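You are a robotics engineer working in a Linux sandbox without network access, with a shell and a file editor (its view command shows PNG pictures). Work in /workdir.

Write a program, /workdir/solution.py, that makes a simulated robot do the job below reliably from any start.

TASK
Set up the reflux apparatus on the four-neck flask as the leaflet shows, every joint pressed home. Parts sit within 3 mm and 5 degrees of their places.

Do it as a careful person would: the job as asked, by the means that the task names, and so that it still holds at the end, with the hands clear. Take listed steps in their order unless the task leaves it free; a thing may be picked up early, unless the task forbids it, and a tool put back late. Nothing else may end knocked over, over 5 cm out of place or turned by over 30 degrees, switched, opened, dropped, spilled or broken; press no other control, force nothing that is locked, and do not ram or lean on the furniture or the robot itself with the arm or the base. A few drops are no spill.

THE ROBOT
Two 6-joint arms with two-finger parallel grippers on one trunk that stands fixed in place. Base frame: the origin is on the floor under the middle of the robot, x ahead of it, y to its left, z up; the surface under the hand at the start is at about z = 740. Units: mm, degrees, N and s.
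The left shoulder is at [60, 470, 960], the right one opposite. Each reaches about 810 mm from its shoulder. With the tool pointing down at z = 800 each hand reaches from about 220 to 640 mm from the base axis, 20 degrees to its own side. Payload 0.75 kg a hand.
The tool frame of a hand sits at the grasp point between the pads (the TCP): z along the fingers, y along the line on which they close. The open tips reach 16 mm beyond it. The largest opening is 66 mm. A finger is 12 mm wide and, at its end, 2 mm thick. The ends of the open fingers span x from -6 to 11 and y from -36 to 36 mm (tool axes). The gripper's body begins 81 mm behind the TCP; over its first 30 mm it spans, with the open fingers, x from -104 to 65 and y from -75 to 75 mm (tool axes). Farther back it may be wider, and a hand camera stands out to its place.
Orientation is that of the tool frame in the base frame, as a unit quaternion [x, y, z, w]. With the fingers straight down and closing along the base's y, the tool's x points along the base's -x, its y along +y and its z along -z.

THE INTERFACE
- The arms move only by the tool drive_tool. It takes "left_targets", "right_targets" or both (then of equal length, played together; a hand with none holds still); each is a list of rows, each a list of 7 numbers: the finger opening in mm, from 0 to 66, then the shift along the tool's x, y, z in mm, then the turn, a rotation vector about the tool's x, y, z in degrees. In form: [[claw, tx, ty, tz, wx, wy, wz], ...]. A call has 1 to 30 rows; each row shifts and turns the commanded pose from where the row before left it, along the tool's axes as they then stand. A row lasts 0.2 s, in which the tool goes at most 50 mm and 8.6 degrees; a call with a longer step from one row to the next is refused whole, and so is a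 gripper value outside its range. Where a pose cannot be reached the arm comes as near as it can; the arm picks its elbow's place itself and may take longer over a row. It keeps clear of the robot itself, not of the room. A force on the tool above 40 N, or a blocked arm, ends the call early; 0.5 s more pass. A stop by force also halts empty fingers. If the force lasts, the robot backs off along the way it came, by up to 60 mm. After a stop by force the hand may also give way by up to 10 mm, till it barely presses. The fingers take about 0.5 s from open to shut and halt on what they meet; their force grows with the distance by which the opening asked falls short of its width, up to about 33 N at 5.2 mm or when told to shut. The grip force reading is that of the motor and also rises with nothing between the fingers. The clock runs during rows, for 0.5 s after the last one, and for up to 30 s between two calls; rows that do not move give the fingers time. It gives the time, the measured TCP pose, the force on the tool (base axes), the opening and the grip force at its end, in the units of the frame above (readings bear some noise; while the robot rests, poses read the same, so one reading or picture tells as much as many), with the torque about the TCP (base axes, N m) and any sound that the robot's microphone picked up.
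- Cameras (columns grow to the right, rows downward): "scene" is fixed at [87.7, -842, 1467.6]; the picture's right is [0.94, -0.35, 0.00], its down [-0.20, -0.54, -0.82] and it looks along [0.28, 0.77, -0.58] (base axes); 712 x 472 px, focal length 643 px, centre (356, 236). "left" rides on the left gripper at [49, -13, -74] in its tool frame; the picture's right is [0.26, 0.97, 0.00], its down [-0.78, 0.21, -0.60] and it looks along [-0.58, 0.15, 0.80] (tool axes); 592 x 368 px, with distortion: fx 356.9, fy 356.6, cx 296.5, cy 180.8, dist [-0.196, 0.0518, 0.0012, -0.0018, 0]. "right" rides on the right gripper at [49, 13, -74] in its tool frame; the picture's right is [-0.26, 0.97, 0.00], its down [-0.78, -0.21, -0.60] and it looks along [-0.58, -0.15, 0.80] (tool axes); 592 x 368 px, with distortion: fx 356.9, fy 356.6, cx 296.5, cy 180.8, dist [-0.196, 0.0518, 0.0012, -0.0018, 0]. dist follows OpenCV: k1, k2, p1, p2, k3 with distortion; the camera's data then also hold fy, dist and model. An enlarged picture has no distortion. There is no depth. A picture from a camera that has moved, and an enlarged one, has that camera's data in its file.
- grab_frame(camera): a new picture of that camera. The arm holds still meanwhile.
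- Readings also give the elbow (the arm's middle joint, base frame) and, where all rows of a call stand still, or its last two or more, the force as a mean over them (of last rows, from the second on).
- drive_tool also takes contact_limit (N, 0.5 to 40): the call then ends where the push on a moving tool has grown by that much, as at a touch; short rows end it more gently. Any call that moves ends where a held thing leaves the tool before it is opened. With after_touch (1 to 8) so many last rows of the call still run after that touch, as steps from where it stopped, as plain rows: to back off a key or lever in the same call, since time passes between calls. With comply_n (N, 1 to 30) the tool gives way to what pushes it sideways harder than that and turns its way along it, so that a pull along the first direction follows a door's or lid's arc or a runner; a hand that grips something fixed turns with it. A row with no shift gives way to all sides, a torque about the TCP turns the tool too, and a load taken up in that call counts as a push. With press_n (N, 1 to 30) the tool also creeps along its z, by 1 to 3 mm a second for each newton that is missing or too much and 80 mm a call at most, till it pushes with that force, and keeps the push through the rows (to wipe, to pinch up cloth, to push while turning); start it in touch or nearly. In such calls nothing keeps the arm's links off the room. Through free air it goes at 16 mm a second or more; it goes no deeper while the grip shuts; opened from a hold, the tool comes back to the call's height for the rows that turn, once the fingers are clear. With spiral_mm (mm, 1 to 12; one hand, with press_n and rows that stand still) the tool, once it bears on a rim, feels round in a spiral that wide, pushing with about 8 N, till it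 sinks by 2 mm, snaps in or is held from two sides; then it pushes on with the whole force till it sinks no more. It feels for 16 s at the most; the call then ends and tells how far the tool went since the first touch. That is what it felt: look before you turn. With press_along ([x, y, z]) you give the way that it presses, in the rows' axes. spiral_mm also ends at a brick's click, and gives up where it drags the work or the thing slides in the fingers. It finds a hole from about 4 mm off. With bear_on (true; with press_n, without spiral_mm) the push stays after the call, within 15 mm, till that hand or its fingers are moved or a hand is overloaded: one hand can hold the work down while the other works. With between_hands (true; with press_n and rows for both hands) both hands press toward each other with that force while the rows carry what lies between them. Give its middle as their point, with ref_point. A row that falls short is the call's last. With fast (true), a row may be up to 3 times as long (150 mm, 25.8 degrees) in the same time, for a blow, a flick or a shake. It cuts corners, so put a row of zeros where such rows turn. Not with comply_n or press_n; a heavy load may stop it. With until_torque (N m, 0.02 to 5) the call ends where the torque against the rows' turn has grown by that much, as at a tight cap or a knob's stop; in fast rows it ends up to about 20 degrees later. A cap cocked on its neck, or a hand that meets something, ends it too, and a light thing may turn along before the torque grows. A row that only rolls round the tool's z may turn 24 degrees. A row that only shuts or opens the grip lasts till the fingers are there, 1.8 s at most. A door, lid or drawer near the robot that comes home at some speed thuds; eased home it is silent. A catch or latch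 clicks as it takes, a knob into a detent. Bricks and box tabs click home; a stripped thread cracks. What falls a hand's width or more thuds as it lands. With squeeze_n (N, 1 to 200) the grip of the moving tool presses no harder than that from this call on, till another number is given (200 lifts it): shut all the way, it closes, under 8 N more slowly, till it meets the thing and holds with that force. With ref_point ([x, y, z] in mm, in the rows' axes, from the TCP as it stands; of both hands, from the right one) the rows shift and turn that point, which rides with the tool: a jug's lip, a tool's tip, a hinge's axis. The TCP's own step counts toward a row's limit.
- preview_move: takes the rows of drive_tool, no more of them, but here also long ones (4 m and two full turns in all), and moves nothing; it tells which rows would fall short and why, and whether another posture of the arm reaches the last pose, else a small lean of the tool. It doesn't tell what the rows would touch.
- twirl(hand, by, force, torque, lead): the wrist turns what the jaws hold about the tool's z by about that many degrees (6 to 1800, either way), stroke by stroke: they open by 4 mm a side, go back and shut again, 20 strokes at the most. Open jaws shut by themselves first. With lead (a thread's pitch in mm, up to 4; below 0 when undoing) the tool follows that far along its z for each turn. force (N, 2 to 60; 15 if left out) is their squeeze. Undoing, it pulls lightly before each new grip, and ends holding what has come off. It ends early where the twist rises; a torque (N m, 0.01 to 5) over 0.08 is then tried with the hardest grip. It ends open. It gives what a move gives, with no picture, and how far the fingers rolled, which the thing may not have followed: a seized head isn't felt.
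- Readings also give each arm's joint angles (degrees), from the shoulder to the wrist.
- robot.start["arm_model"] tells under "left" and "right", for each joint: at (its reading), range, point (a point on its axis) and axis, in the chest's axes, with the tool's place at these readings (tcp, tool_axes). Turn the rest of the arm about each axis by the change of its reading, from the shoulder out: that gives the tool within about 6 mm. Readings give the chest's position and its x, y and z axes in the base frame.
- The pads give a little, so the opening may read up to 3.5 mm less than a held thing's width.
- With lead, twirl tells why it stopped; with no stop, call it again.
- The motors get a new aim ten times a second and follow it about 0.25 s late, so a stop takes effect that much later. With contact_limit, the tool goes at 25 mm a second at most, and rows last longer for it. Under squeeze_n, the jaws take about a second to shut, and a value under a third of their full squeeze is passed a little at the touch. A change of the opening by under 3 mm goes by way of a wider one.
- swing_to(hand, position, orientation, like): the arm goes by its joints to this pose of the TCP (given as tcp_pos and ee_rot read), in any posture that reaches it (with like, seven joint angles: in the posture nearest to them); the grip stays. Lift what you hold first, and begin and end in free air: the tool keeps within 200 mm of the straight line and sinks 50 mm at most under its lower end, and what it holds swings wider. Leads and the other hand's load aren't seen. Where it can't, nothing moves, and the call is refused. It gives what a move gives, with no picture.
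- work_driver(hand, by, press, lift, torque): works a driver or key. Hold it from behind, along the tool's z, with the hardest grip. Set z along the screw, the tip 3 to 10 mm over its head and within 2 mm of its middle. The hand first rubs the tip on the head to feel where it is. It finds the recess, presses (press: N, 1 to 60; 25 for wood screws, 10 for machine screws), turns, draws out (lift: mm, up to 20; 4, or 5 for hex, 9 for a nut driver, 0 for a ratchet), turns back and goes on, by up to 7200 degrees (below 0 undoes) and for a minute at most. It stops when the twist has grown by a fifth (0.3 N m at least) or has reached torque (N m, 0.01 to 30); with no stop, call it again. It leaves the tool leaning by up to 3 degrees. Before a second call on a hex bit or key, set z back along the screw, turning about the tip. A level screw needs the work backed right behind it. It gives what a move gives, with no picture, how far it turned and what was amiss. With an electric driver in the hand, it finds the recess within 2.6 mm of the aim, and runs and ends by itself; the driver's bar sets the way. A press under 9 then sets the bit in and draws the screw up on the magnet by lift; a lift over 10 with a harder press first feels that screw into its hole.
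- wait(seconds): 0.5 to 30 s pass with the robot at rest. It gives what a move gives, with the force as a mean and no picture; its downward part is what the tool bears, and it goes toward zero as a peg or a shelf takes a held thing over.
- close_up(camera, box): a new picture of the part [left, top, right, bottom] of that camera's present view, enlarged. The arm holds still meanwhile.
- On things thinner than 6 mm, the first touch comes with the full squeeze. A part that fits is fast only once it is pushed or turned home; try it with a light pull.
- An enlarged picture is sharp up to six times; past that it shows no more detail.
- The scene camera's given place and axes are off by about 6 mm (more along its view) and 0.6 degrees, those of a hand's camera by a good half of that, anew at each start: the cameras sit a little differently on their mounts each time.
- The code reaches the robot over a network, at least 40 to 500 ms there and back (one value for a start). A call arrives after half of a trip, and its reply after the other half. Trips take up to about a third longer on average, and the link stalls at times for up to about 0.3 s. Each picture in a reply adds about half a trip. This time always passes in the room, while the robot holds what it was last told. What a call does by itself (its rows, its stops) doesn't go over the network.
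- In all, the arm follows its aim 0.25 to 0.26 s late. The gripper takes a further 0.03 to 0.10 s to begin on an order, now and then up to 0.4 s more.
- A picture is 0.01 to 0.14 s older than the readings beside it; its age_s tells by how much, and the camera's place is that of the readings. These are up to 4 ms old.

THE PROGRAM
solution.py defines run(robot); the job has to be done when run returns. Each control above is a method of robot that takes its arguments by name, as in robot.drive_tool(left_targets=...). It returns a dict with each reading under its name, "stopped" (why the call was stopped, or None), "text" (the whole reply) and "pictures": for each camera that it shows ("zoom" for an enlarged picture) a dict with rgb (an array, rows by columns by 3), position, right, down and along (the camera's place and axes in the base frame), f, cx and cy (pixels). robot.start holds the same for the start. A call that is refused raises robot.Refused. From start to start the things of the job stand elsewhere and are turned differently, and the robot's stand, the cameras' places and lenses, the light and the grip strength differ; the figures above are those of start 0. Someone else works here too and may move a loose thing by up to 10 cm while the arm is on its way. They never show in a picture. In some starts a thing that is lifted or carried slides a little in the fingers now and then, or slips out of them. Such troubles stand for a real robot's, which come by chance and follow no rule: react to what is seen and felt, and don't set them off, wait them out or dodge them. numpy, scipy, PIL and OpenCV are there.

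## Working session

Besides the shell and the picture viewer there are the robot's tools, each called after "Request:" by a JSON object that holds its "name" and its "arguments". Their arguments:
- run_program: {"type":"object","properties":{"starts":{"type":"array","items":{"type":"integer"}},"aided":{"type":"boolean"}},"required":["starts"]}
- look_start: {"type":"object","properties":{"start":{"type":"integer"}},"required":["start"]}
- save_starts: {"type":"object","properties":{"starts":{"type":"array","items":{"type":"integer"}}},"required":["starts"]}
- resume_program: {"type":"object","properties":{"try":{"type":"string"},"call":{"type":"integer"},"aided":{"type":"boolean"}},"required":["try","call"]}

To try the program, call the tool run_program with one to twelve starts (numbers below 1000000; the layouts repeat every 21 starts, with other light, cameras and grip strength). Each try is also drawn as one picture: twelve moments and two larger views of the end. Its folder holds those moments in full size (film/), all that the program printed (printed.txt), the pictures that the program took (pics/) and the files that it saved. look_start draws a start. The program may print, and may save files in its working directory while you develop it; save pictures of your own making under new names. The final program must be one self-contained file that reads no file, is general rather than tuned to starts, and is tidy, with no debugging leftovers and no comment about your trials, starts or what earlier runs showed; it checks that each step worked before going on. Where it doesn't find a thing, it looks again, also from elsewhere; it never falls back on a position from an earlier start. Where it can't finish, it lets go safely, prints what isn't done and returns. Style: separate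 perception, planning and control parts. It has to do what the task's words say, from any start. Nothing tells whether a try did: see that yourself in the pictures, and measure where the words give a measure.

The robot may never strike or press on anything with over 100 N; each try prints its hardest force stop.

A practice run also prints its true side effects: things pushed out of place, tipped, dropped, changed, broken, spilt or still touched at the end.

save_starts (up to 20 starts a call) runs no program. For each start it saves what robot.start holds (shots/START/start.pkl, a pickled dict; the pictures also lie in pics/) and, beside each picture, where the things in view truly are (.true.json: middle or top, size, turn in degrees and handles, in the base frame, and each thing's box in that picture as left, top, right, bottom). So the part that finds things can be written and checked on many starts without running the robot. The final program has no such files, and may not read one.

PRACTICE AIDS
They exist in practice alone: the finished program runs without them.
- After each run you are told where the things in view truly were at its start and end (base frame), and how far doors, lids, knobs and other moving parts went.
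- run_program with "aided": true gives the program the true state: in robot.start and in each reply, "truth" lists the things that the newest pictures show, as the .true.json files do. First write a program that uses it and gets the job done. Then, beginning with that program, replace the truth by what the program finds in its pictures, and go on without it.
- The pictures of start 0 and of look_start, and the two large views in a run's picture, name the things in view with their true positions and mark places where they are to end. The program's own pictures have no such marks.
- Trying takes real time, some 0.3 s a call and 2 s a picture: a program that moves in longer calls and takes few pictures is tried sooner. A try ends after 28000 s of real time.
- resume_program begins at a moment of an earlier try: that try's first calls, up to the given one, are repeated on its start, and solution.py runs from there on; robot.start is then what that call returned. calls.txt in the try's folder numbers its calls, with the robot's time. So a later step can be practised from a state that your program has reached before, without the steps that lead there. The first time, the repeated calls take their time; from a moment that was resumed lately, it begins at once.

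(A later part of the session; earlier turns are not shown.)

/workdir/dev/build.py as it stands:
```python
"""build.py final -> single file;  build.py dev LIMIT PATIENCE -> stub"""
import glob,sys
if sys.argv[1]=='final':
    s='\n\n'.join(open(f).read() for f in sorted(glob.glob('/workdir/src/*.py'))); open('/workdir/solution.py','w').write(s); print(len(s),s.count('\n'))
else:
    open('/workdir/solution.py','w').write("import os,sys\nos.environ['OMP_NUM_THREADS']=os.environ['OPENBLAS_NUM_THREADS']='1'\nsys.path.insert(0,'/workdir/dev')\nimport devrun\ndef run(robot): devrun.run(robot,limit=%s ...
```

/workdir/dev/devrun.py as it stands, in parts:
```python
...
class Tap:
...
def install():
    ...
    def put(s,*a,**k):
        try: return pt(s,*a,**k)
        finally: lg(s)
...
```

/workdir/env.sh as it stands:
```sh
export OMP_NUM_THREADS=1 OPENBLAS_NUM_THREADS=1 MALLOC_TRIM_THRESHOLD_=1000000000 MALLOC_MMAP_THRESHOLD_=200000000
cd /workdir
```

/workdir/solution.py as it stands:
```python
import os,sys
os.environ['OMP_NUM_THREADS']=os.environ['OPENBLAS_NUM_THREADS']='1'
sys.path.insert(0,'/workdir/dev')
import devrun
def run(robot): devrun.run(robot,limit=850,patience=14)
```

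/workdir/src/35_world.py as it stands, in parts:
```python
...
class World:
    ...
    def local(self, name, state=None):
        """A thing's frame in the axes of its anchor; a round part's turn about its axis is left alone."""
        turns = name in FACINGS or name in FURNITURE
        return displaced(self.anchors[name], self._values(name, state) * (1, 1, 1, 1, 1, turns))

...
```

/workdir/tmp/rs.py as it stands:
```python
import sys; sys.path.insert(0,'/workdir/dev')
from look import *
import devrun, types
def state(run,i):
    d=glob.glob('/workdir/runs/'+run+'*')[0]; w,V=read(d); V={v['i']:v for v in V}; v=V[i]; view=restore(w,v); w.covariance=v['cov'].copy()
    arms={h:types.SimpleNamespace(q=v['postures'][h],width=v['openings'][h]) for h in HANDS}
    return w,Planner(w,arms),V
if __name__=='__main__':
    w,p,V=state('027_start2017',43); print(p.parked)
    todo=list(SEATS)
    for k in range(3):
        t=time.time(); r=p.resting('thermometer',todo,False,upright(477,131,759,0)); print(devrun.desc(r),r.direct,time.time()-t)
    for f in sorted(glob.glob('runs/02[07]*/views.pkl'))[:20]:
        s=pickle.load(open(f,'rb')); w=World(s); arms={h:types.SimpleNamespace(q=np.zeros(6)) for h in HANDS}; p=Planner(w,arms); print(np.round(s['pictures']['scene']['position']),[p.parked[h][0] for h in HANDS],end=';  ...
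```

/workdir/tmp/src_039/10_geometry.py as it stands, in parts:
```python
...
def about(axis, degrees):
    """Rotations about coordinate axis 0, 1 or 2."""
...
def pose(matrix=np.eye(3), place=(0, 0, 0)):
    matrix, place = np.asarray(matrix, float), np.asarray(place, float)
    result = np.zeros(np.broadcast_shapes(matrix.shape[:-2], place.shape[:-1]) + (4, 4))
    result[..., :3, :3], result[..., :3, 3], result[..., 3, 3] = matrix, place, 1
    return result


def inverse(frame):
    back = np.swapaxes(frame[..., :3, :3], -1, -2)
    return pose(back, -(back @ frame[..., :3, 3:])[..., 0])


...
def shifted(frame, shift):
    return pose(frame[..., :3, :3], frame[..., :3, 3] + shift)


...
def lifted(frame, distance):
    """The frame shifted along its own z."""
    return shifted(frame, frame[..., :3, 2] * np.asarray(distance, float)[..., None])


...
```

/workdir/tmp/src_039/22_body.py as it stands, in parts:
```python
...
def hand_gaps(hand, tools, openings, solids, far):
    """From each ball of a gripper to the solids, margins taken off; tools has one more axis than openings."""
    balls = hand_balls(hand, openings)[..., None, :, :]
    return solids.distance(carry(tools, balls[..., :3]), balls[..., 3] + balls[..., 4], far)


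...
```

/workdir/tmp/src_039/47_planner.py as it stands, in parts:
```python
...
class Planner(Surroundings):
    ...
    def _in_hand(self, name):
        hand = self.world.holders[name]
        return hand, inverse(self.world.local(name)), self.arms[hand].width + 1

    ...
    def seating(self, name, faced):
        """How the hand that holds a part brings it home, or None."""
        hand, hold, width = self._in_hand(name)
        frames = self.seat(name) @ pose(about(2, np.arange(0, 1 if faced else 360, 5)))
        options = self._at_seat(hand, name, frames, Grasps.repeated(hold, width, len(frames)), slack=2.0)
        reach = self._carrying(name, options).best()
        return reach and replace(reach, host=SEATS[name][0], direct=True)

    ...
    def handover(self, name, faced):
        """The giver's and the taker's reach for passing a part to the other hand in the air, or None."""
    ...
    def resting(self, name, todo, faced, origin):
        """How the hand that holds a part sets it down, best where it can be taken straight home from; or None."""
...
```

Request:
{"name": "run_program", "arguments": {"starts": [2183,2192,2193,2194,2195,2196,2197,2198,2199,2200,2201,2202]}}

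```text
start 2183: the program ran to its end; ended at 636 s after 371 calls; force stops 0; side effects: none; picture: runs/042_start2183/film.png
truly, at the start (base frame, mm): red septum middle [394.0, -219.0, 761.0], turned -45.0 degrees; thermometer adapter middle [492.0, -271.0, 769.0], turned -51.0 degrees; dropping funnel middle [472.0, 21.0, 830.0], turned 2.0 degrees; bulb condenser middle [528.0, -45.0, 847.0], turned 169.0 degrees; yellow thermometer middle [515.0, 140.0, 861.0], turned -107.0 degrees; green stopper middle [299.0, -32.0, 762.0], turned -10.0 degrees; drying tube middle [348.0, -110.0, 783.0], turned -36.0 degrees; glassware holder middle [515.0, 140.0, 782.0], turned -107.0 degrees; glassware holder middle [427.0, -323.0, 759.0], turned -98.0 degrees; scrap tray middle [365.0, 345.0, 754.0], turned -90.0 degrees; clogged cartridge middle [520.0, 330.0, 770.0], turned -90.0 degrees
truly, at the end (base frame, mm): red septum middle [403.0, -100.0, 880.0], turned -10.0 degrees; thermometer adapter middle [450.0, -150.0, 887.0], turned -62.0 degrees; dropping funnel middle [447.0, -22.0, 942.0], turned -89.0 degrees; bulb condenser middle [460.0, -100.0, 961.0], turned -91.0 degrees; yellow thermometer middle [450.0, -148.0, 882.0], turned 72.0 degrees; green stopper middle [450.0, 18.0, 1019.0], turned 19.0 degrees; drying tube middle [450.0, -100.0, 1072.0], turned -2.0 degrees; clamp knob middle [350.0, 480.0, 754.0], turned -90.0 degrees; filter hood middle [500.0, 440.0, 784.0], turned -90.0 degrees; scrap tray middle [365.0, 345.0, 754.0], turned -90.0 degrees; glassware holder middle [427.0, -323.0, 759.0], turned -98.0 degrees; liner lid middle [375.0, -740.0, 747.0], turned -90.0 degrees; white liner middle [465.0, -740.0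, 785.0], turned -90.0 degrees; clogged cartridge middle [520.0, 330.0, 770.0], turned -90.0 degrees
The adapter is home.
The septum is home.
The condenser is home.
The funnel is home.
The drying tube is home.
The stopper is home.
The thermometer is home.
The apparatus is set up.

start 2192: the program ran to its end; ended at 788 s after 380 calls; force stops 0; side effects: none; picture: runs/042_start2192/film.png
truly, at the start (base frame, mm): red septum middle [313.0, -222.0, 761.0], turned 22.0 degrees; thermometer adapter middle [483.0, -264.0, 769.0], turned 41.0 degrees; dropping funnel middle [372.0, 120.0, 830.0], turned -140.0 degrees; bulb condenser middle [311.0, 69.0, 850.0], turned 96.0 degrees; yellow thermometer middle [434.0, 63.0, 861.0], turned -77.0 degrees; green stopper middle [444.0, -211.0, 774.0], turned 167.0 degrees; drying tube middle [459.0, -68.0, 783.0], turned -23.0 degrees; glassware holder middle [380.0, -350.0, 759.0], turned -90.0 degrees; glassware holder middle [434.0, 63.0, 782.0], turned -77.0 degrees; leaflet middle [642.0, -245.0, 873.0], turned -88.0 degrees; scrap tray middle [315.0, 295.0, 754.0], turned -90.0 degrees; clogged cartridge middle [470.0, 280.0, 770.0], turned -90.0 degrees; filter hood middle [450.0, 390.0, 784.0], turned -90.0 degrees
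truly, at the end (base frame, mm): red septum middle [353.0, -150.0, 880.0], turned 62.0 degrees; thermometer adapter middle [400.0, -200.0, 887.0], turned 8.0 degrees; dropping funnel middle [397.0, -72.0, 942.0], turned -91.0 degrees; bulb condenser middle [410.0, -150.0, 961.0], turned -89.0 degrees; yellow thermometer middle [400.0, -198.0, 882.0], turned -93.0 degrees; green stopper middle [400.0, -32.0, 1019.0], turned 131.0 degrees; drying tube middle [400.0, -150.0, 1072.0], turned -36.0 degrees; filter base middle [410.0, 530.0, 817.0], turned -90.0 degrees; clamp knob middle [300.0, 430.0, 754.0], turned -90.0 degrees; filter hood middle [450.0, 390.0, 784.0], turned -90.0 degrees; pressure plate middle [300.0, 640.0, 751.0], turned -90.0 degrees; scrap tray middle [315.0, 295.0, 754.0], turned -90.0 degrees; leaflet middle [639.0, 530.0, 873.0], turned -90.0 degrees; clogged cartridge middle [470.0, 280.0, 770.0], turned -90.0 degrees; glassware holder middle [380.0, -350.0, 759.0], turned -90.0 degrees
The adapter is home.
The septum is home.
The condenser is home.
The funnel is home.
The drying tube is home.
The stopper is home.
The thermometer is home.
The apparatus is set up.

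start 2193: the program ran to its end; ended at 617 s after 347 calls; force stops 0; side effects: none; picture: runs/042_start2193/film.png
truly, at the start (base frame, mm): red septum middle [352.0, 18.0, 761.0], turned 93.0 degrees; thermometer adapter middle [398.0, -135.0, 785.0], turned -31.0 degrees; dropping funnel middle [586.0, 300.0, 830.0], turned -76.0 degrees; bulb condenser middle [332.0, -62.0, 834.0], turned 137.0 degrees; yellow thermometer middle [528.0, 244.0, 861.0], turned -95.0 degrees; green stopper middle [445.0, 88.0, 762.0], turned 79.0 degrees; drying tube middle [419.0, -276.0, 783.0], turned 129.0 degrees; glassware holder middle [438.0, -164.0, 759.0], turned -92.0 degrees; glassware holder middle [528.0, 244.0, 782.0], turned -95.0 degrees; scrap tray middle [365.0, 445.0, 754.0], turned -90.0 degrees; clogged cartridge middle [520.0, 430.0, 770.0], turned -90.0 degrees
truly, at the end (base frame, mm): red septum middle [403.0, 0.0, 880.0], turned 70.0 degrees; thermometer adapter middle [450.0, -50.0, 887.0], turned -47.0 degrees; dropping funnel middle [447.0, 79.0, 942.0], turned -93.0 degrees; bulb condenser middle [460.0, 0.0, 961.0], turned -89.0 degrees; yellow thermometer middle [450.0, -48.0, 882.0], turned -149.0 degrees; green stopper middle [450.0, 118.0, 1019.0], turned 88.0 degrees; drying tube middle [450.0, 0.0, 1072.0], turned 101.0 degrees; liner lid middle [375.0, -640.0, 747.0], turned -90.0 degrees; white liner middle [465.0, -640.0, 785.0], turned -90.0 degrees; red gasket middle [350.0, -760.0, 769.0], turned -90.0 degrees; parts board middle [415.0, -760.0, 755.0], turned -90.0 degrees; reactor head middle [460.0, -760.0, 781.0], turned -90.0 degrees
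The adapter is home.
The septum is home.
The condenser is home.
The funnel is home.
The drying tube is home.
The stopper is home.
The thermometer is home.
The apparatus is set up.

start 2194: the program ran to its end; ended at 895 s after 419 calls; force stops 0; side effects: none; picture: runs/042_start2194/film.png
truly, at the start (base frame, mm): red septum middle [317.0, -368.0, 761.0], turned 67.0 degrees; thermometer adapter middle [409.0, -83.0, 769.0], turned -137.0 degrees; dropping funnel middle [540.0, -255.0, 842.0], turned 81.0 degrees; bulb condenser middle [367.0, -230.0, 834.0], turned -154.0 degrees; yellow thermometer middle [477.0, 15.0, 861.0], turned -90.0 degrees; green stopper middle [469.0, -314.0, 762.0], turned -16.0 degrees; drying tube middle [547.0, -97.0, 783.0], turned 52.0 degrees; filter base middle [460.0, 480.0, 817.0], turned -90.0 degrees; filter hood middle [500.0, 340.0, 784.0], turned -90.0 degrees; pressure plate middle [350.0, 590.0, 751.0], turned -90.0 degrees; glassware holder middle [397.0, -422.0, 759.0], turned -89.0 degrees; leaflet middle [689.0, 480.0, 873.0], turned -90.0 degrees; scrap tray middle [365.0, 245.0, 754.0], turned -90.0 degrees; clogged cartridge middle [520.0, 230.0, 770.0], turned -90.0 degrees
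truly, at the end (base frame, mm): red septum middle [403.0, -200.0, 880.0], turned 145.0 degrees; thermometer adapter middle [450.0, -250.0, 887.0], turned 180.0 degrees; dropping funnel middle [447.0, -121.0, 942.0], turned -89.0 degrees; bulb condenser middle [461.0, -200.0, 961.0], turned -90.0 degrees; yellow thermometer middle [450.0, -248.0, 882.0], turned -109.0 degrees; green stopper middle [450.0, -82.0, 1019.0], turned -77.0 degrees; drying tube middle [450.0, -200.0, 1072.0], turned 41.0 degrees; clamp knob middle [350.0, 380.0, 754.0], turned -90.0 degrees; glassware holder middle [397.0, -422.0, 759.0], turned -89.0 degrees; filter hood middle [500.0, 340.0, 784.0], turned -90.0 degrees; scrap tray middle [365.0, 245.0, 754.0], turned -90.0 degrees; leaflet middle [689.0, 480.0, 873.0], turned -90.0 degrees
The adapter is home.
The septum is home.
The condenser is home.
The funnel is home.
The drying tube is home.
The stopper is home.
The thermometer is home.
The apparatus is set up.

start 2195: the program ran to its end; ended at 407 s after 200 calls; force stops 0; side effects: rf funnel is still touched; picture: runs/042_start2195/film.png
truly, at the start (base frame, mm): red septum middle [319.0, -197.0, 761.0], turned -96.0 degrees; thermometer adapter middle [296.0, -390.0, 751.0], turned -2.0 degrees; dropping funnel middle [317.0, -10.0, 830.0], turned 106.0 degrees; bulb condenser middle [591.0, 161.0, 834.0], turned -108.0 degrees; yellow thermometer middle [394.0, 126.0, 861.0], turned -106.0 degrees; green stopper middle [476.0, -14.0, 762.0], turned 151.0 degrees; drying tube middle [360.0, -124.0, 783.0], turned -145.0 degrees; glassware holder middle [394.0, 126.0, 782.0], turned -106.0 degrees; glassware holder middle [388.0, -314.0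, 759.0], turned -92.0 degrees; scrap tray middle [365.0, 345.0, 754.0], turned -90.0 degrees
truly, at the end (base frame, mm): red septum middle [403.0, -100.0, 880.0], turned -72.0 degrees; thermometer adapter middle [450.0, -150.0, 887.0], turned 39.0 degrees; dropping funnel middle [316.0, -8.0, 863.0], turned 106.0 degrees; bulb condenser middle [460.0, -100.0, 961.0], turned -88.0 degrees; yellow thermometer middle [394.0, 126.0, 861.0], turned -106.0 degrees; green stopper middle [476.0, -14.0, 762.0], turned 151.0 degrees; drying tube middle [360.0, -124.0, 783.0], turned -145.0 degrees; glassware holder middle [394.0, 126.0, 782.0], turned -106.0 degrees; glassware holder middle [388.0, -314.0, 759.0], turned -92.0 degrees; leaflet middle [674.0, -158.0, 873.0], turned -91.0 degrees; liner lid middle [375.0, -740.0, 747.0], turned -90.0 degrees; white liner middle [465.0, -740.0, 785.0], turned -90.0 degrees
it again: there is no place to bring the funnel to.
Going over it again: there is no place to bring the funnel to.
Going over it again: there is no place to bring the funnel to.
Going over it again: there is no place to bring the funnel to.
Going over it again: there is no place to bring the funnel to.
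Going over it again: there is no place to bring the funnel to.
Going over it again: there is no place to bring the funnel to.
Going over it again: there is no place to bring the funnel to.
Going over it again: there is no place to bring the funnel to.
Going over it again: there is no place to bring the funnel to.
Going over it again: there is no place to bring the funnel to.
Going over it again: there is no place to bring the funnel to.
Going over it again: there is no place to bring the funnel to.
Going over it again: there is no place to bring the funnel to.
Going over it again: there is no place to bring the funnel to.
Going over it again: there is no place to bring the funnel to.
Going over it again: there is no place to bring the funnel to.
Going over it again: there is no place to bring the funnel to.
Going over it again: there is no place to bring the funnel to.
Going over it again: there is no place to bring the funnel to.
Going over it again: there is no place to bring the funnel to.
Going over it again: there is no place to bring the funnel to.
Going over it again: there is no place to bring the funnel to.
Going over it again: there is no place to bring the funnel to.
Going over it again: there is no place to bring the funnel to.
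Going over it again: there is no place to bring the funnel to.
Going over it again: there is no place to bring the funnel to.
Going over it again: there is no place to bring the funnel to.
Going over it again: there is no place to bring the funnel to.
Going over it again: there is no place to bring the funnel to.
Going over it again: there is no place to bring the funnel to.
Going over it again: there is no place to bring the funnel to.
Going over it again: there is no place to bring the funnel to.
Going over it again: there is no place to bring the funnel to.
Going over it again: there is no place to set the funnel down.
Going over it again: there is no place to set the funnel down.
Going over it again: there is no place to set the funnel down.
Going over it again: there is no place to set the funnel down.
Not done: the funnel is not home, the drying tube is not home, the stopper is not home, the thermometer is not home.

start 2196: the program ran to its end; ended at 599 s after 344 calls; force stops 0; side effects: none; picture: runs/042_start2196/film.png
truly, at the start (base frame, mm): red septum middle [455.0, -51.0, 761.0], turned -32.0 degrees; thermometer adapter middle [541.0, -24.0, 769.0], turned -14.0 degrees; dropping funnel middle [327.0, -90.0, 830.0], turned -71.0 degrees; bulb condenser middle [324.0, 123.0, 834.0], turned -117.0 degrees; yellow thermometer middle [435.0, 74.0, 861.0], turned -78.0 degrees; green stopper middle [401.0, -39.0, 762.0], turned 96.0 degrees; drying tube middle [407.0, -277.0, 783.0], turned -30.0 degrees; glassware holder middle [435.0, 74.0, 782.0], turned -78.0 degrees; scrap tray middle [365.0, 295.0, 754.0], turned -90.0 degrees; glassware holder middle [430.0, -350.0, 759.0], turned -90.0 degrees; clogged cartridge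 middle [520.0, 280.0, 770.0], turned -90.0 degrees
truly, at the end (base frame, mm): red septum middle [403.0, -150.0, 880.0], turned -91.0 degrees; thermometer adapter middle [450.0, -200.0, 887.0], turned -60.0 degrees; dropping funnel middle [447.0, -71.0, 942.0], turned -92.0 degrees; bulb condenser middle [460.0, -150.0, 961.0], turned -91.0 degrees; yellow thermometer middle [450.0, -198.0, 882.0], turned -116.0 degrees; green stopper middle [450.0, -32.0, 1019.0], turned 96.0 degrees; drying tube middle [450.0, -150.0, 1072.0], turned -75.0 degrees; clamp knob middle [350.0, 430.0, 754.0], turned -90.0 degrees; filter base middle [460.0, 530.0, 817.0], turned -90.0 degrees; filter hood middle [500.0, 390.0, 784.0], turned -90.0 degrees; glassware holder middle [430.0, -350.0, 759.0], turned -90.0 degrees; scrap tray middle [365.0, 295.0, 754.0], turned -90.0 degrees; liner lid middle [375.0, -790.0, 747.0], turned -90.0 degrees; clogged cartridge middle [520.0, 280.0, 770.0], turned -90.0 degrees; white liner middle [465.0, -790.0, 785.0], turned -90.0 degrees; leaflet middle [689.0, 530.0, 873.0], turned -90.0 degrees
The adapter is home.
The septum is home.
The condenser is home.
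The funnel is home.
The drying tube is home.
The stopper is home.
The thermometer is home.
The apparatus is set up.

start 2197: the program ran to its end; ended at 656 s after 366 calls; force stops 0; side effects: none; picture: runs/042_start2197/film.png
truly, at the start (base frame, mm): red septum middle [281.0, -120.0, 761.0], turned -165.0 degrees; thermometer adapter middle [466.0, -129.0, 781.0], turned 148.0 degrees; dropping funnel middle [395.0, 86.0, 830.0], turned 147.0 degrees; bulb condenser middle [512.0, 148.0, 834.0], turned -148.0 degrees; yellow thermometer middle [364.0, 152.0, 861.0], turned -101.0 degrees; green stopper middle [277.0, -370.0, 762.0], turned -85.0 degrees; drying tube middle [511.0, -301.0, 754.0], turned 145.0 degrees; filter base middle [410.0, 580.0, 817.0], turned -90.0 degrees; pressure plate middle [300.0, 690.0, 751.0], turned -90.0 degrees; glassware holder middle [373.0, -238.0, 759.0], turned -104.0 degrees; clamp knob middle [300.0, 480.0, 754.0], turned -90.0 degrees; filter hood middle [450.0, 440.0, 784.0], turned -90.0 degrees; leaflet middle [639.0, 580.0, 873.0], turned -90.0 degrees; leaflet middle [639.0, -182.0, 873.0], turned -91.0 degrees; glassware holder middle [364.0, 152.0, 782.0], turned -101.0 degrees
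truly, at the end (base frame, mm): red septum middle [353.0, -100.0, 880.0], turned -136.0 degrees; thermometer adapter middle [400.0, -150.0, 887.0], turned 167.0 degrees; dropping funnel middle [396.0, -22.0, 942.0], turned -90.0 degrees; bulb condenser middle [410.0, -100.0, 961.0], turned -92.0 degrees; yellow thermometer middle [400.0, -148.0, 882.0], turned -164.0 degrees; green stopper middle [400.0, 18.0, 1019.0], turned -179.0 degrees; drying tube middle [400.0, -100.0, 1072.0], turned -95.0 degrees; filter base middle [410.0, 580.0, 817.0], turned -90.0 degrees; clamp knob middle [300.0, 480.0, 754.0], turned -90.0 degrees; white liner middle [415.0, -740.0, 785.0], turned -90.0 degrees; liner lid middle [325.0, -740.0, 747.0], turned -90.0 degrees; filter hood middle [450.0, 440.0, 784.0], turned -90.0 degrees; glassware holder middle [373.0, -238.0, 759.0], turned -104.0 degrees; scrap tray middle [315.0, 345.0, 754.0], turned -90.0 degrees
The adapter is home.
The septum is home.
The condenser is home.
The funnel is home.
The drying tube is home.
The stopper is home.
The thermometer is home.
The apparatus is set up.

start 2198: the program ran to its end; ended at 742 s after 376 calls; force stops 0; side effects: none; picture: runs/042_start2198/film.png
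truly, at the start (base frame, mm): red septum middle [401.0, -337.0, 761.0], turned -90.0 degrees; thermometer adapter middle [477.0, -145.0, 769.0], turned -61.0 degrees; dropping funnel middle [282.0, 77.0, 830.0], turned 93.0 degrees; bulb condenser middle [405.0, -210.0, 780.0], turned -18.0 degrees; yellow thermometer middle [395.0, 195.0, 861.0], turned -101.0 degrees; green stopper middle [456.0, -218.0, 778.0], turned 124.0 degrees; drying tube middle [234.0, -290.0, 754.0], turned 95.0 degrees; glassware holder middle [395.0, 195.0, 782.0], turned -101.0 degrees; glassware holder middle [399.0, -258.0, 759.0], turned -89.0 degrees
truly, at the end (base frame, mm): red septum middle [353.0, -50.0, 880.0], turned -36.0 degrees; thermometer adapter middle [400.0, -100.0, 887.0], turned -43.0 degrees; dropping funnel middle [396.0, 28.0, 942.0], turned -90.0 degrees; bulb condenser middle [410.0, -50.0, 961.0], turned -89.0 degrees; yellow thermometer middle [400.0, -98.0, 882.0], turned -150.0 degrees; green stopper middle [400.0, 68.0, 1019.0], turned 178.0 degrees; drying tube middle [400.0, -50.0, 1072.0], turned -99.0 degrees; clamp knob middle [300.0, 530.0, 754.0], turned -90.0 degrees; filter hood middle [450.0, 490.0, 784.0], turned -90.0 degrees; filter base middle [410.0, 630.0, 817.0], turned -90.0 degrees; scrap tray middle [315.0, 395.0, 754.0], turned -90.0 degrees; white liner middle [415.0, -690.0, 785.0], turned -90.0 degrees; liner lid middle [325.0, -690.0, 747.0], turned -90.0 degrees; clogged cartridge middle [470.0, 380.0, 770.0], turned -90.0 degrees; pressure plate middle [300.0, 740.0, 751.0], turned -90.0 degrees; glassware holder middle [399.0, -258.0, 759.0], turned -89.0 degrees
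The adapter is home.
The septum is home.
The condenser is home.
The funnel is home.
The drying tube is home.
The stopper is home.
The thermometer is home.
The apparatus is set up.

start 2199: the program ran to its end; ended at 654 s after 368 calls; force stops 0; side effects: none; picture: runs/042_start2199/film.png
truly, at the start (base frame, mm): red septum middle [298.0, -205.0, 761.0], turned -34.0 degrees; thermometer adapter middle [306.0, 55.0, 769.0], turned 53.0 degrees; dropping funnel middle [562.0, 365.0, 830.0], turned -161.0 degrees; bulb condenser middle [316.0, 202.0, 834.0], turned -148.0 degrees; yellow thermometer middle [543.0, 304.0, 861.0], turned -97.0 degrees; green stopper middle [451.0, 5.0, 762.0], turned 144.0 degrees; drying tube middle [459.0, 219.0, 754.0], turned 2.0 degrees; glassware holder middle [405.0, -71.0, 759.0], turned -73.0 degrees
truly, at the end (base frame, mm): red septum middle [403.0, 100.0, 880.0], turned 62.0 degrees; thermometer adapter middle [450.0, 50.0, 887.0], turned 18.0 degrees; dropping funnel middle [446.0, 179.0, 942.0], turned -93.0 degrees; bulb condenser middle [460.0, 100.0, 961.0], turned -89.0 degrees; yellow thermometer middle [450.0, 52.0, 882.0], turned -31.0 degrees; green stopper middle [450.0, 218.0, 1019.0], turned -170.0 degrees; drying tube middle [450.0, 100.0, 1072.0], turned -52.0 degrees; liner lid middle [375.0, -540.0, 747.0], turned -90.0 degrees; white liner middle [465.0, -540.0, 785.0], turned -90.0 degrees; red gasket middle [350.0, -660.0, 769.0], turned -90.0 degrees; parts board middle [415.0, -660.0, 755.0], turned -90.0 degrees; reactor head middle [460.0, -660.0, 781.0], turned -90.0 degrees
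The adapter is home.
The septum is home.
The condenser is home.
The funnel is home.
The drying tube is home.
The stopper is home.
The thermometer is home.
The apparatus is set up.

start 2200: the program ran to its end; ended at 686 s after 377 calls; force stops 0; side effects: none; picture: runs/042_start2200/film.png
truly, at the start (base frame, mm): red septum middle [290.0, -56.0, 761.0], turned 93.0 degrees; thermometer adapter middle [379.0, -373.0, 769.0], turned 12.0 degrees; dropping funnel middle [519.0, -1.0, 830.0], turned 122.0 degrees; bulb condenser middle [306.0, 125.0, 834.0], turned -154.0 degrees; yellow thermometer middle [443.0, 138.0, 861.0], turned -67.0 degrees; green stopper middle [494.0, -164.0, 774.0], turned -160.0 degrees; drying tube middle [342.0, -171.0, 783.0], turned -5.0 degrees; glassware holder middle [443.0, 138.0, 782.0], turned -67.0 degrees; scrap tray middle [365.0, 345.0, 754.0], turned -90.0 degrees; glassware holder middle [430.0, -300.0, 759.0], turned -90.0 degrees; clogged cartridge middle [520.0, 330.0, 770.0], turned -90.0 degrees
truly, at the end (base frame, mm): red septum middle [403.0, -100.0, 880.0], turned 103.0 degrees; thermometer adapter middle [450.0, -150.0, 887.0], turned 8.0 degrees; dropping funnel middle [447.0, -22.0, 942.0], turned -91.0 degrees; bulb condenser middle [460.0, -100.0, 961.0], turned -89.0 degrees; yellow thermometer middle [450.0, -148.0, 882.0], turned -124.0 degrees; green stopper middle [450.0, 18.0, 1019.0], turned 171.0 degrees; drying tube middle [450.0, -100.0, 1072.0], turned -18.0 degrees; clamp knob middle [350.0, 480.0, 754.0], turned -90.0 degrees; filter base middle [460.0, 580.0, 817.0], turned -90.0 degrees; filter hood middle [500.0, 440.0, 784.0], turned -90.0 degrees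; scrap tray middle [365.0, 345.0, 754.0], turned -90.0 degrees; liner lid middle [375.0, -740.0, 747.0], turned -90.0 degrees; pressure plate middle [350.0, 690.0, 751.0], turned -90.0 degrees; white liner middle [465.0, -740.0, 785.0], turned -90.0 degrees; red gasket middle [350.0, -860.0, 769.0], turned -90.0 degrees; clogged cartridge middle [520.0, 330.0, 770.0], turned -90.0 degrees
The adapter is home.
The septum is home.
The condenser is home.
The funnel is home.
The drying tube is home.
The stopper is home.
The thermometer is home.
The apparatus is set up.

start 2201: the program ran to its end; ended at 641 s after 354 calls; force stops 0; side effects: none; picture: runs/042_start2201/film.png
truly, at the start (base frame, mm): red septum middle [393.0, -264.0, 777.0], turned 178.0 degrees; thermometer adapter middle [295.0, -176.0, 769.0], turned -73.0 degrees; dropping funnel middle [288.0, 163.0, 846.0], turned -63.0 degrees; bulb condenser middle [492.0, 227.0, 834.0], turned 46.0 degrees; yellow thermometer middle [398.0, 142.0, 861.0], turned -81.0 degrees; green stopper middle [487.0, -316.0, 762.0], turned -78.0 degrees; drying tube middle [549.0, -181.0, 799.0], turned -27.0 degrees; glassware holder middle [398.0, 142.0, 782.0], turned -81.0 degrees; glassware holder middle [443.0, -221.0, 759.0], turned -90.0 degrees; leaflet middle [684.0, -164.0, 873.0], turned -90.0 degrees; scrap tray middle [365.0, 395.0, 754.0], turned -90.0 degrees
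truly, at the end (base frame, mm): red septum middle [403.0, -50.0, 880.0], turned -140.0 degrees; thermometer adapter middle [450.0, -100.0, 887.0], turned -88.0 degrees; dropping funnel middle [447.0, 28.0, 942.0], turned -87.0 degrees; bulb condenser middle [460.0, -50.0, 961.0], turned -91.0 degrees; yellow thermometer middle [450.0, -98.0, 882.0], turned -153.0 degrees; green stopper middle [450.0, 68.0, 1019.0], turned -69.0 degrees; drying tube middle [450.0, -50.0, 1072.0], turned -22.0 degrees; liner lid middle [375.0, -690.0, 747.0], turned -90.0 degrees; white liner middle [465.0, -690.0, 785.0], turned -90.0 degrees; red gasket middle [350.0, -810.0, 769.0], turned -90.0 degrees; parts board middle [415.0, -810.0, 755.0], turned -90.0 degrees; reactor head middle [460.0, -810.0, 781.0], turned -90.0 degrees; glassware holder middle [443.0, -221.0, 759.0], turned -90.0 degrees
The adapter is home.
The septum is home.
The condenser is home.
The funnel is home.
The drying tube is home.
The stopper is home.
The thermometer is home.
The apparatus is set up.

start 2202: the program ran to its end; ended at 722 s after 421 calls; force stops 0; side effects: none; picture: runs/042_start2202/film.png
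truly, at the start (base frame, mm): red septum middle [521.0, -248.0, 762.0], turned 50.0 degrees; thermometer adapter middle [343.0, -125.0, 769.0], turned 49.0 degrees; dropping funnel middle [401.0, 271.0, 846.0], turned -74.0 degrees; bulb condenser middle [503.0, -177.0, 775.0], turned -101.0 degrees; yellow thermometer middle [441.0, 225.0, 861.0], turned -109.0 degrees; green stopper middle [376.0, -31.0, 762.0], turned -118.0 degrees; drying tube middle [393.0, 86.0, 783.0], turned -131.0 degrees; glassware holder middle [441.0, 225.0, 782.0], turned -109.0 degrees; glassware holder middle [390.0, -236.0, 759.0], turned -82.0 degrees; scrap tray middle [365.0, 445.0, 754.0], turned -90.0 degrees
truly, at the end (base frame, mm): red septum middle [403.0, 0.0, 880.0], turned 97.0 degrees; thermometer adapter middle [450.0, -50.0, 887.0], turned 26.0 degrees; dropping funnel middle [447.0, 78.0, 942.0], turned -89.0 degrees; bulb condenser middle [460.0, 0.0, 961.0], turned -89.0 degrees; yellow thermometer middle [450.0, -48.0, 882.0], turned -164.0 degrees; green stopper middle [450.0, 118.0, 1019.0], turned -87.0 degrees; drying tube middle [450.0, 0.0, 1072.0], turned -155.0 degrees; clamp knob middle [350.0, 580.0, 754.0], turned -90.0 degrees; scrap tray middle [365.0, 445.0, 754.0], turned -90.0 degrees; filter hood middle [500.0, 540.0, 784.0], turned -90.0 degrees; filter base middle [460.0, 680.0, 817.0], turned -90.0 degrees; clogged cartridge middle [520.0, 430.0, 770.0], turned -90.0 degrees; pressure plate middle [350.0, 790.0, 751.0], turned -90.0 degrees; glassware holder middle [390.0, -236.0, 759.0], turned -82.0 degrees; glassware holder middle [441.0, 225.0, 782.0], turned -109.0 degrees
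The adapter is home.
Going over it again: things near the septum may have moved.
The septum is home.
The condenser is home.
The funnel is home.
The drying tube is home.
The stopper is home.
The thermometer is home.
The apparatus is set up.
```

```bash
cd /workdir/runs/042_start2195 && ls . film && ls pics | tail -20 && uniq -c printed.txt && tail -22 calls.txt | cut -c1-200
```

```text
.:
calls.txt
film
film.png
pics
printed.txt
solution.py

film:
00_0s.png
01_23s.png
02_47s.png
03_84s.png
04_102s.png
05_127s.png
06_155s.png
07_189s.png
08_225s.png
09_283s.png
10_348s.png
11_407s.png
190_right.json
190_right.png
192_right.json
192_right.png
212_zoom.json
212_zoom.png
213_zoom.json
213_zoom.png
215_zoom.json
215_zoom.png
218_zoom.json
218_zoom.png
224_zoom.json
224_zoom.png
226_left.json
226_left.png
233_left.json
233_left.png
234_zoom.json
234_zoom.png
      1 The adapter is home.
      1 The septum is home.
      1 The condenser is home.
     40 Going over it again: there is no place to bring the funnel to.
      4 Going over it again: there is no place to set the funnel down.
      1 Not done: the funnel is not home, the drying tube is not home, the stopper is not home, the thermometer is not home.
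179 365.6 s drive_tool
180 366.0 s close_up
181 366.9 s close_up
182 367.7 s close_up
183 370.4 s drive_tool
184 374.1 s drive_tool
185 374.5 s close_up
186 382.7 s drive_tool
187 384.4 s drive_tool
188 389.4 s drive_tool
189 390.9 s drive_tool
190 391.2 s close_up
191 394.4 s drive_tool
192 394.8 s grab_frame
193 397.4 s drive_tool
194 398.8 s drive_tool
195 400.1 s drive_tool
196 401.4 s drive_tool
197 403.3 s drive_tool
198 405.6 s drive_tool
199 406.1 s grab_frame
200 406.8 s close_up
```

View /workdir/runs/042_start2195/film.png

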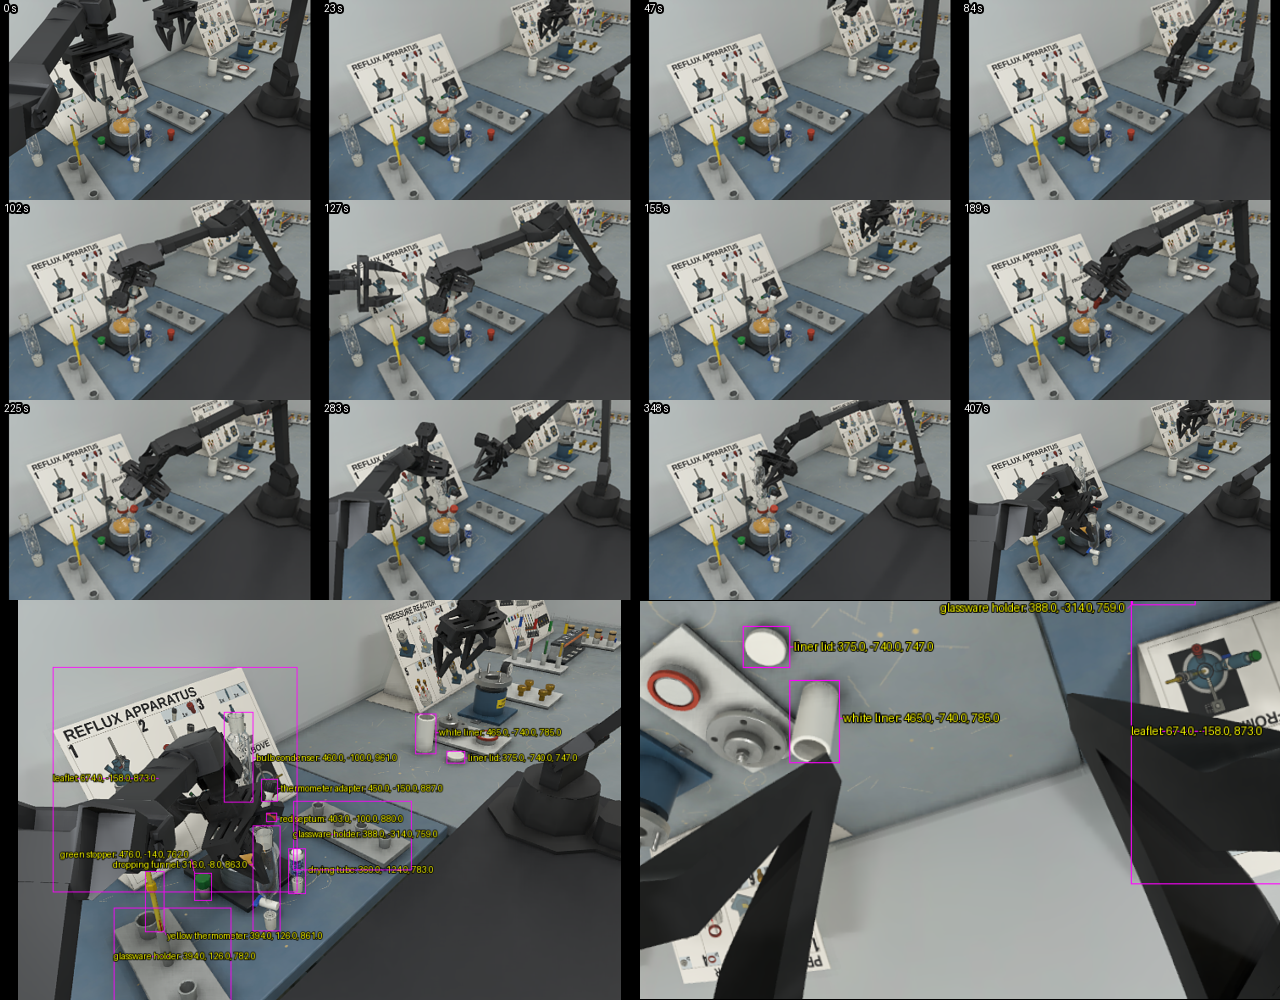

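```bash
cd /workdir && . ./env.sh && python3 - <<'E'
import cv2,numpy as np
d='runs/042_start2195/pics/'
I=[cv2.resize(cv2.imread(d+n),(592,392)) for n in('224_zoom.png','226_left.png','233_left.png','234_zoom.png')]
cv2.imwrite('tmp/v.png',np.vstack([np.hstack(I[:2]),np.hstack(I[2:])]))
E
cat runs/042_start2195/pics/233_left.json | head -c 900; echo; grep -n "funnel" runs/040_start2174/log.txt | cut -c1-200 | head; python3 dev/build.py dev 850 5
```

```text
{"position": [303.9, -29.4, 974.0], "right": [-0.7084, 0.7018, 0.0748], "down": [0.6857, 0.6593, 0.3084], "along": [0.1672, 0.2697, -0.9483], "f": 356.9, "cx": 296.5, "cy": 180.8, "fy": 356.6, "dist": [-0.196, 0.0518, 0.0012, -0.0018, 0], "model": "radial", "age_s": 0.025}
12:  25   51  12   find adapter,septum,condenser,funnel,drying tube,stopper,thermometer,holder,rack,leaflet v8,9,10,11,12,13
60: 155  250  48  pick funnel <l h114 a-20 o58 m18.9 stan [317, -11, 740] q[-55, 45, 61, -21, 75, -83]>
61: 161  269  48     track funnel True v48 7/6/0 154:0.83; funn[0, 0, 1] gauge [3. 0. 0.]
62: 163  272  49     track funnel True v49 7/6/0 52:0.77; funn[2, 1, 1] gauge [3. 0. 0.]
65: 172  282  50    track funnel True v50,51 7/4/1 75:0.89; 7/7/0 174:0.77; funn[-1, 1, 0] gauge [ 3.  0. -0.]
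66: 172  282  50  put funnel <l h113 a-18 o58 m8.2 stan [454, -62, 861] q[-52, 35, 60, 1, 56, 107]>
67: 177  295  51     track funnel True v52,53 7/5/0 78:0.85; 5/5/0 177:0.84; funn[-1, 0, 1] gauge [3. 1. 0.]
69: 179  300  54     track funnel True v52,53,54 7/5/0 77:0.86; 5/5/0 179:0.65; 5/1/1 149:0.79; funn[0, 0, 0] gauge [ 4.  1. -0.]
```

View /workdir/tmp/v.png

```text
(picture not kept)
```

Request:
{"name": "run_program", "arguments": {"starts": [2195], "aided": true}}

```text
start 2195: the program ran to its end; ended at 719 s after 364 calls; force stops 0; side effects: none; picture: runs/043_start2195/film.png
truly, at the start (base frame, mm): red septum middle [319.0, -197.0, 761.0], turned -96.0 degrees; thermometer adapter middle [296.0, -390.0, 751.0], turned -2.0 degrees; dropping funnel middle [317.0, -10.0, 830.0], turned 106.0 degrees; bulb condenser middle [591.0, 161.0, 834.0], turned -108.0 degrees; yellow thermometer middle [394.0, 126.0, 861.0], turned -106.0 degrees; green stopper middle [476.0, -14.0, 762.0], turned 151.0 degrees; drying tube middle [360.0, -124.0, 783.0], turned -145.0 degrees; glassware holder middle [394.0, 126.0, 782.0], turned -106.0 degrees; glassware holder middle [388.0, -314.0, 759.0], turned -92.0 degrees; scrap tray middle [365.0, 345.0, 754.0], turned -90.0 degrees
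truly, at the end (base frame, mm): red septum middle [403.0, -100.0, 880.0], turned -72.0 degrees; thermometer adapter middle [450.0, -150.0, 887.0], turned 38.0 degrees; dropping funnel middle [447.0, -22.0, 942.0], turned -89.0 degrees; bulb condenser middle [460.0, -100.0, 961.0], turned -89.0 degrees; yellow thermometer middle [450.0, -148.0, 882.0], turned -158.0 degrees; green stopper middle [450.0, 18.0, 1019.0], turned 132.0 degrees; drying tube middle [450.0, -100.0, 1072.0], turned -108.0 degrees; glassware holder middle [388.0, -314.0, 759.0], turned -92.0 degrees; liner lid middle [375.0, -740.0, 747.0], turned -90.0 degrees; white liner middle [465.0, -740.0, 785.0], turned -90.0 degrees
The adapter is home.
The septum is home.
The condenser is home.
The funnel is home.
The drying tube is home.
The stopper is home.
The thermometer is home.
The apparatus is set up.
```

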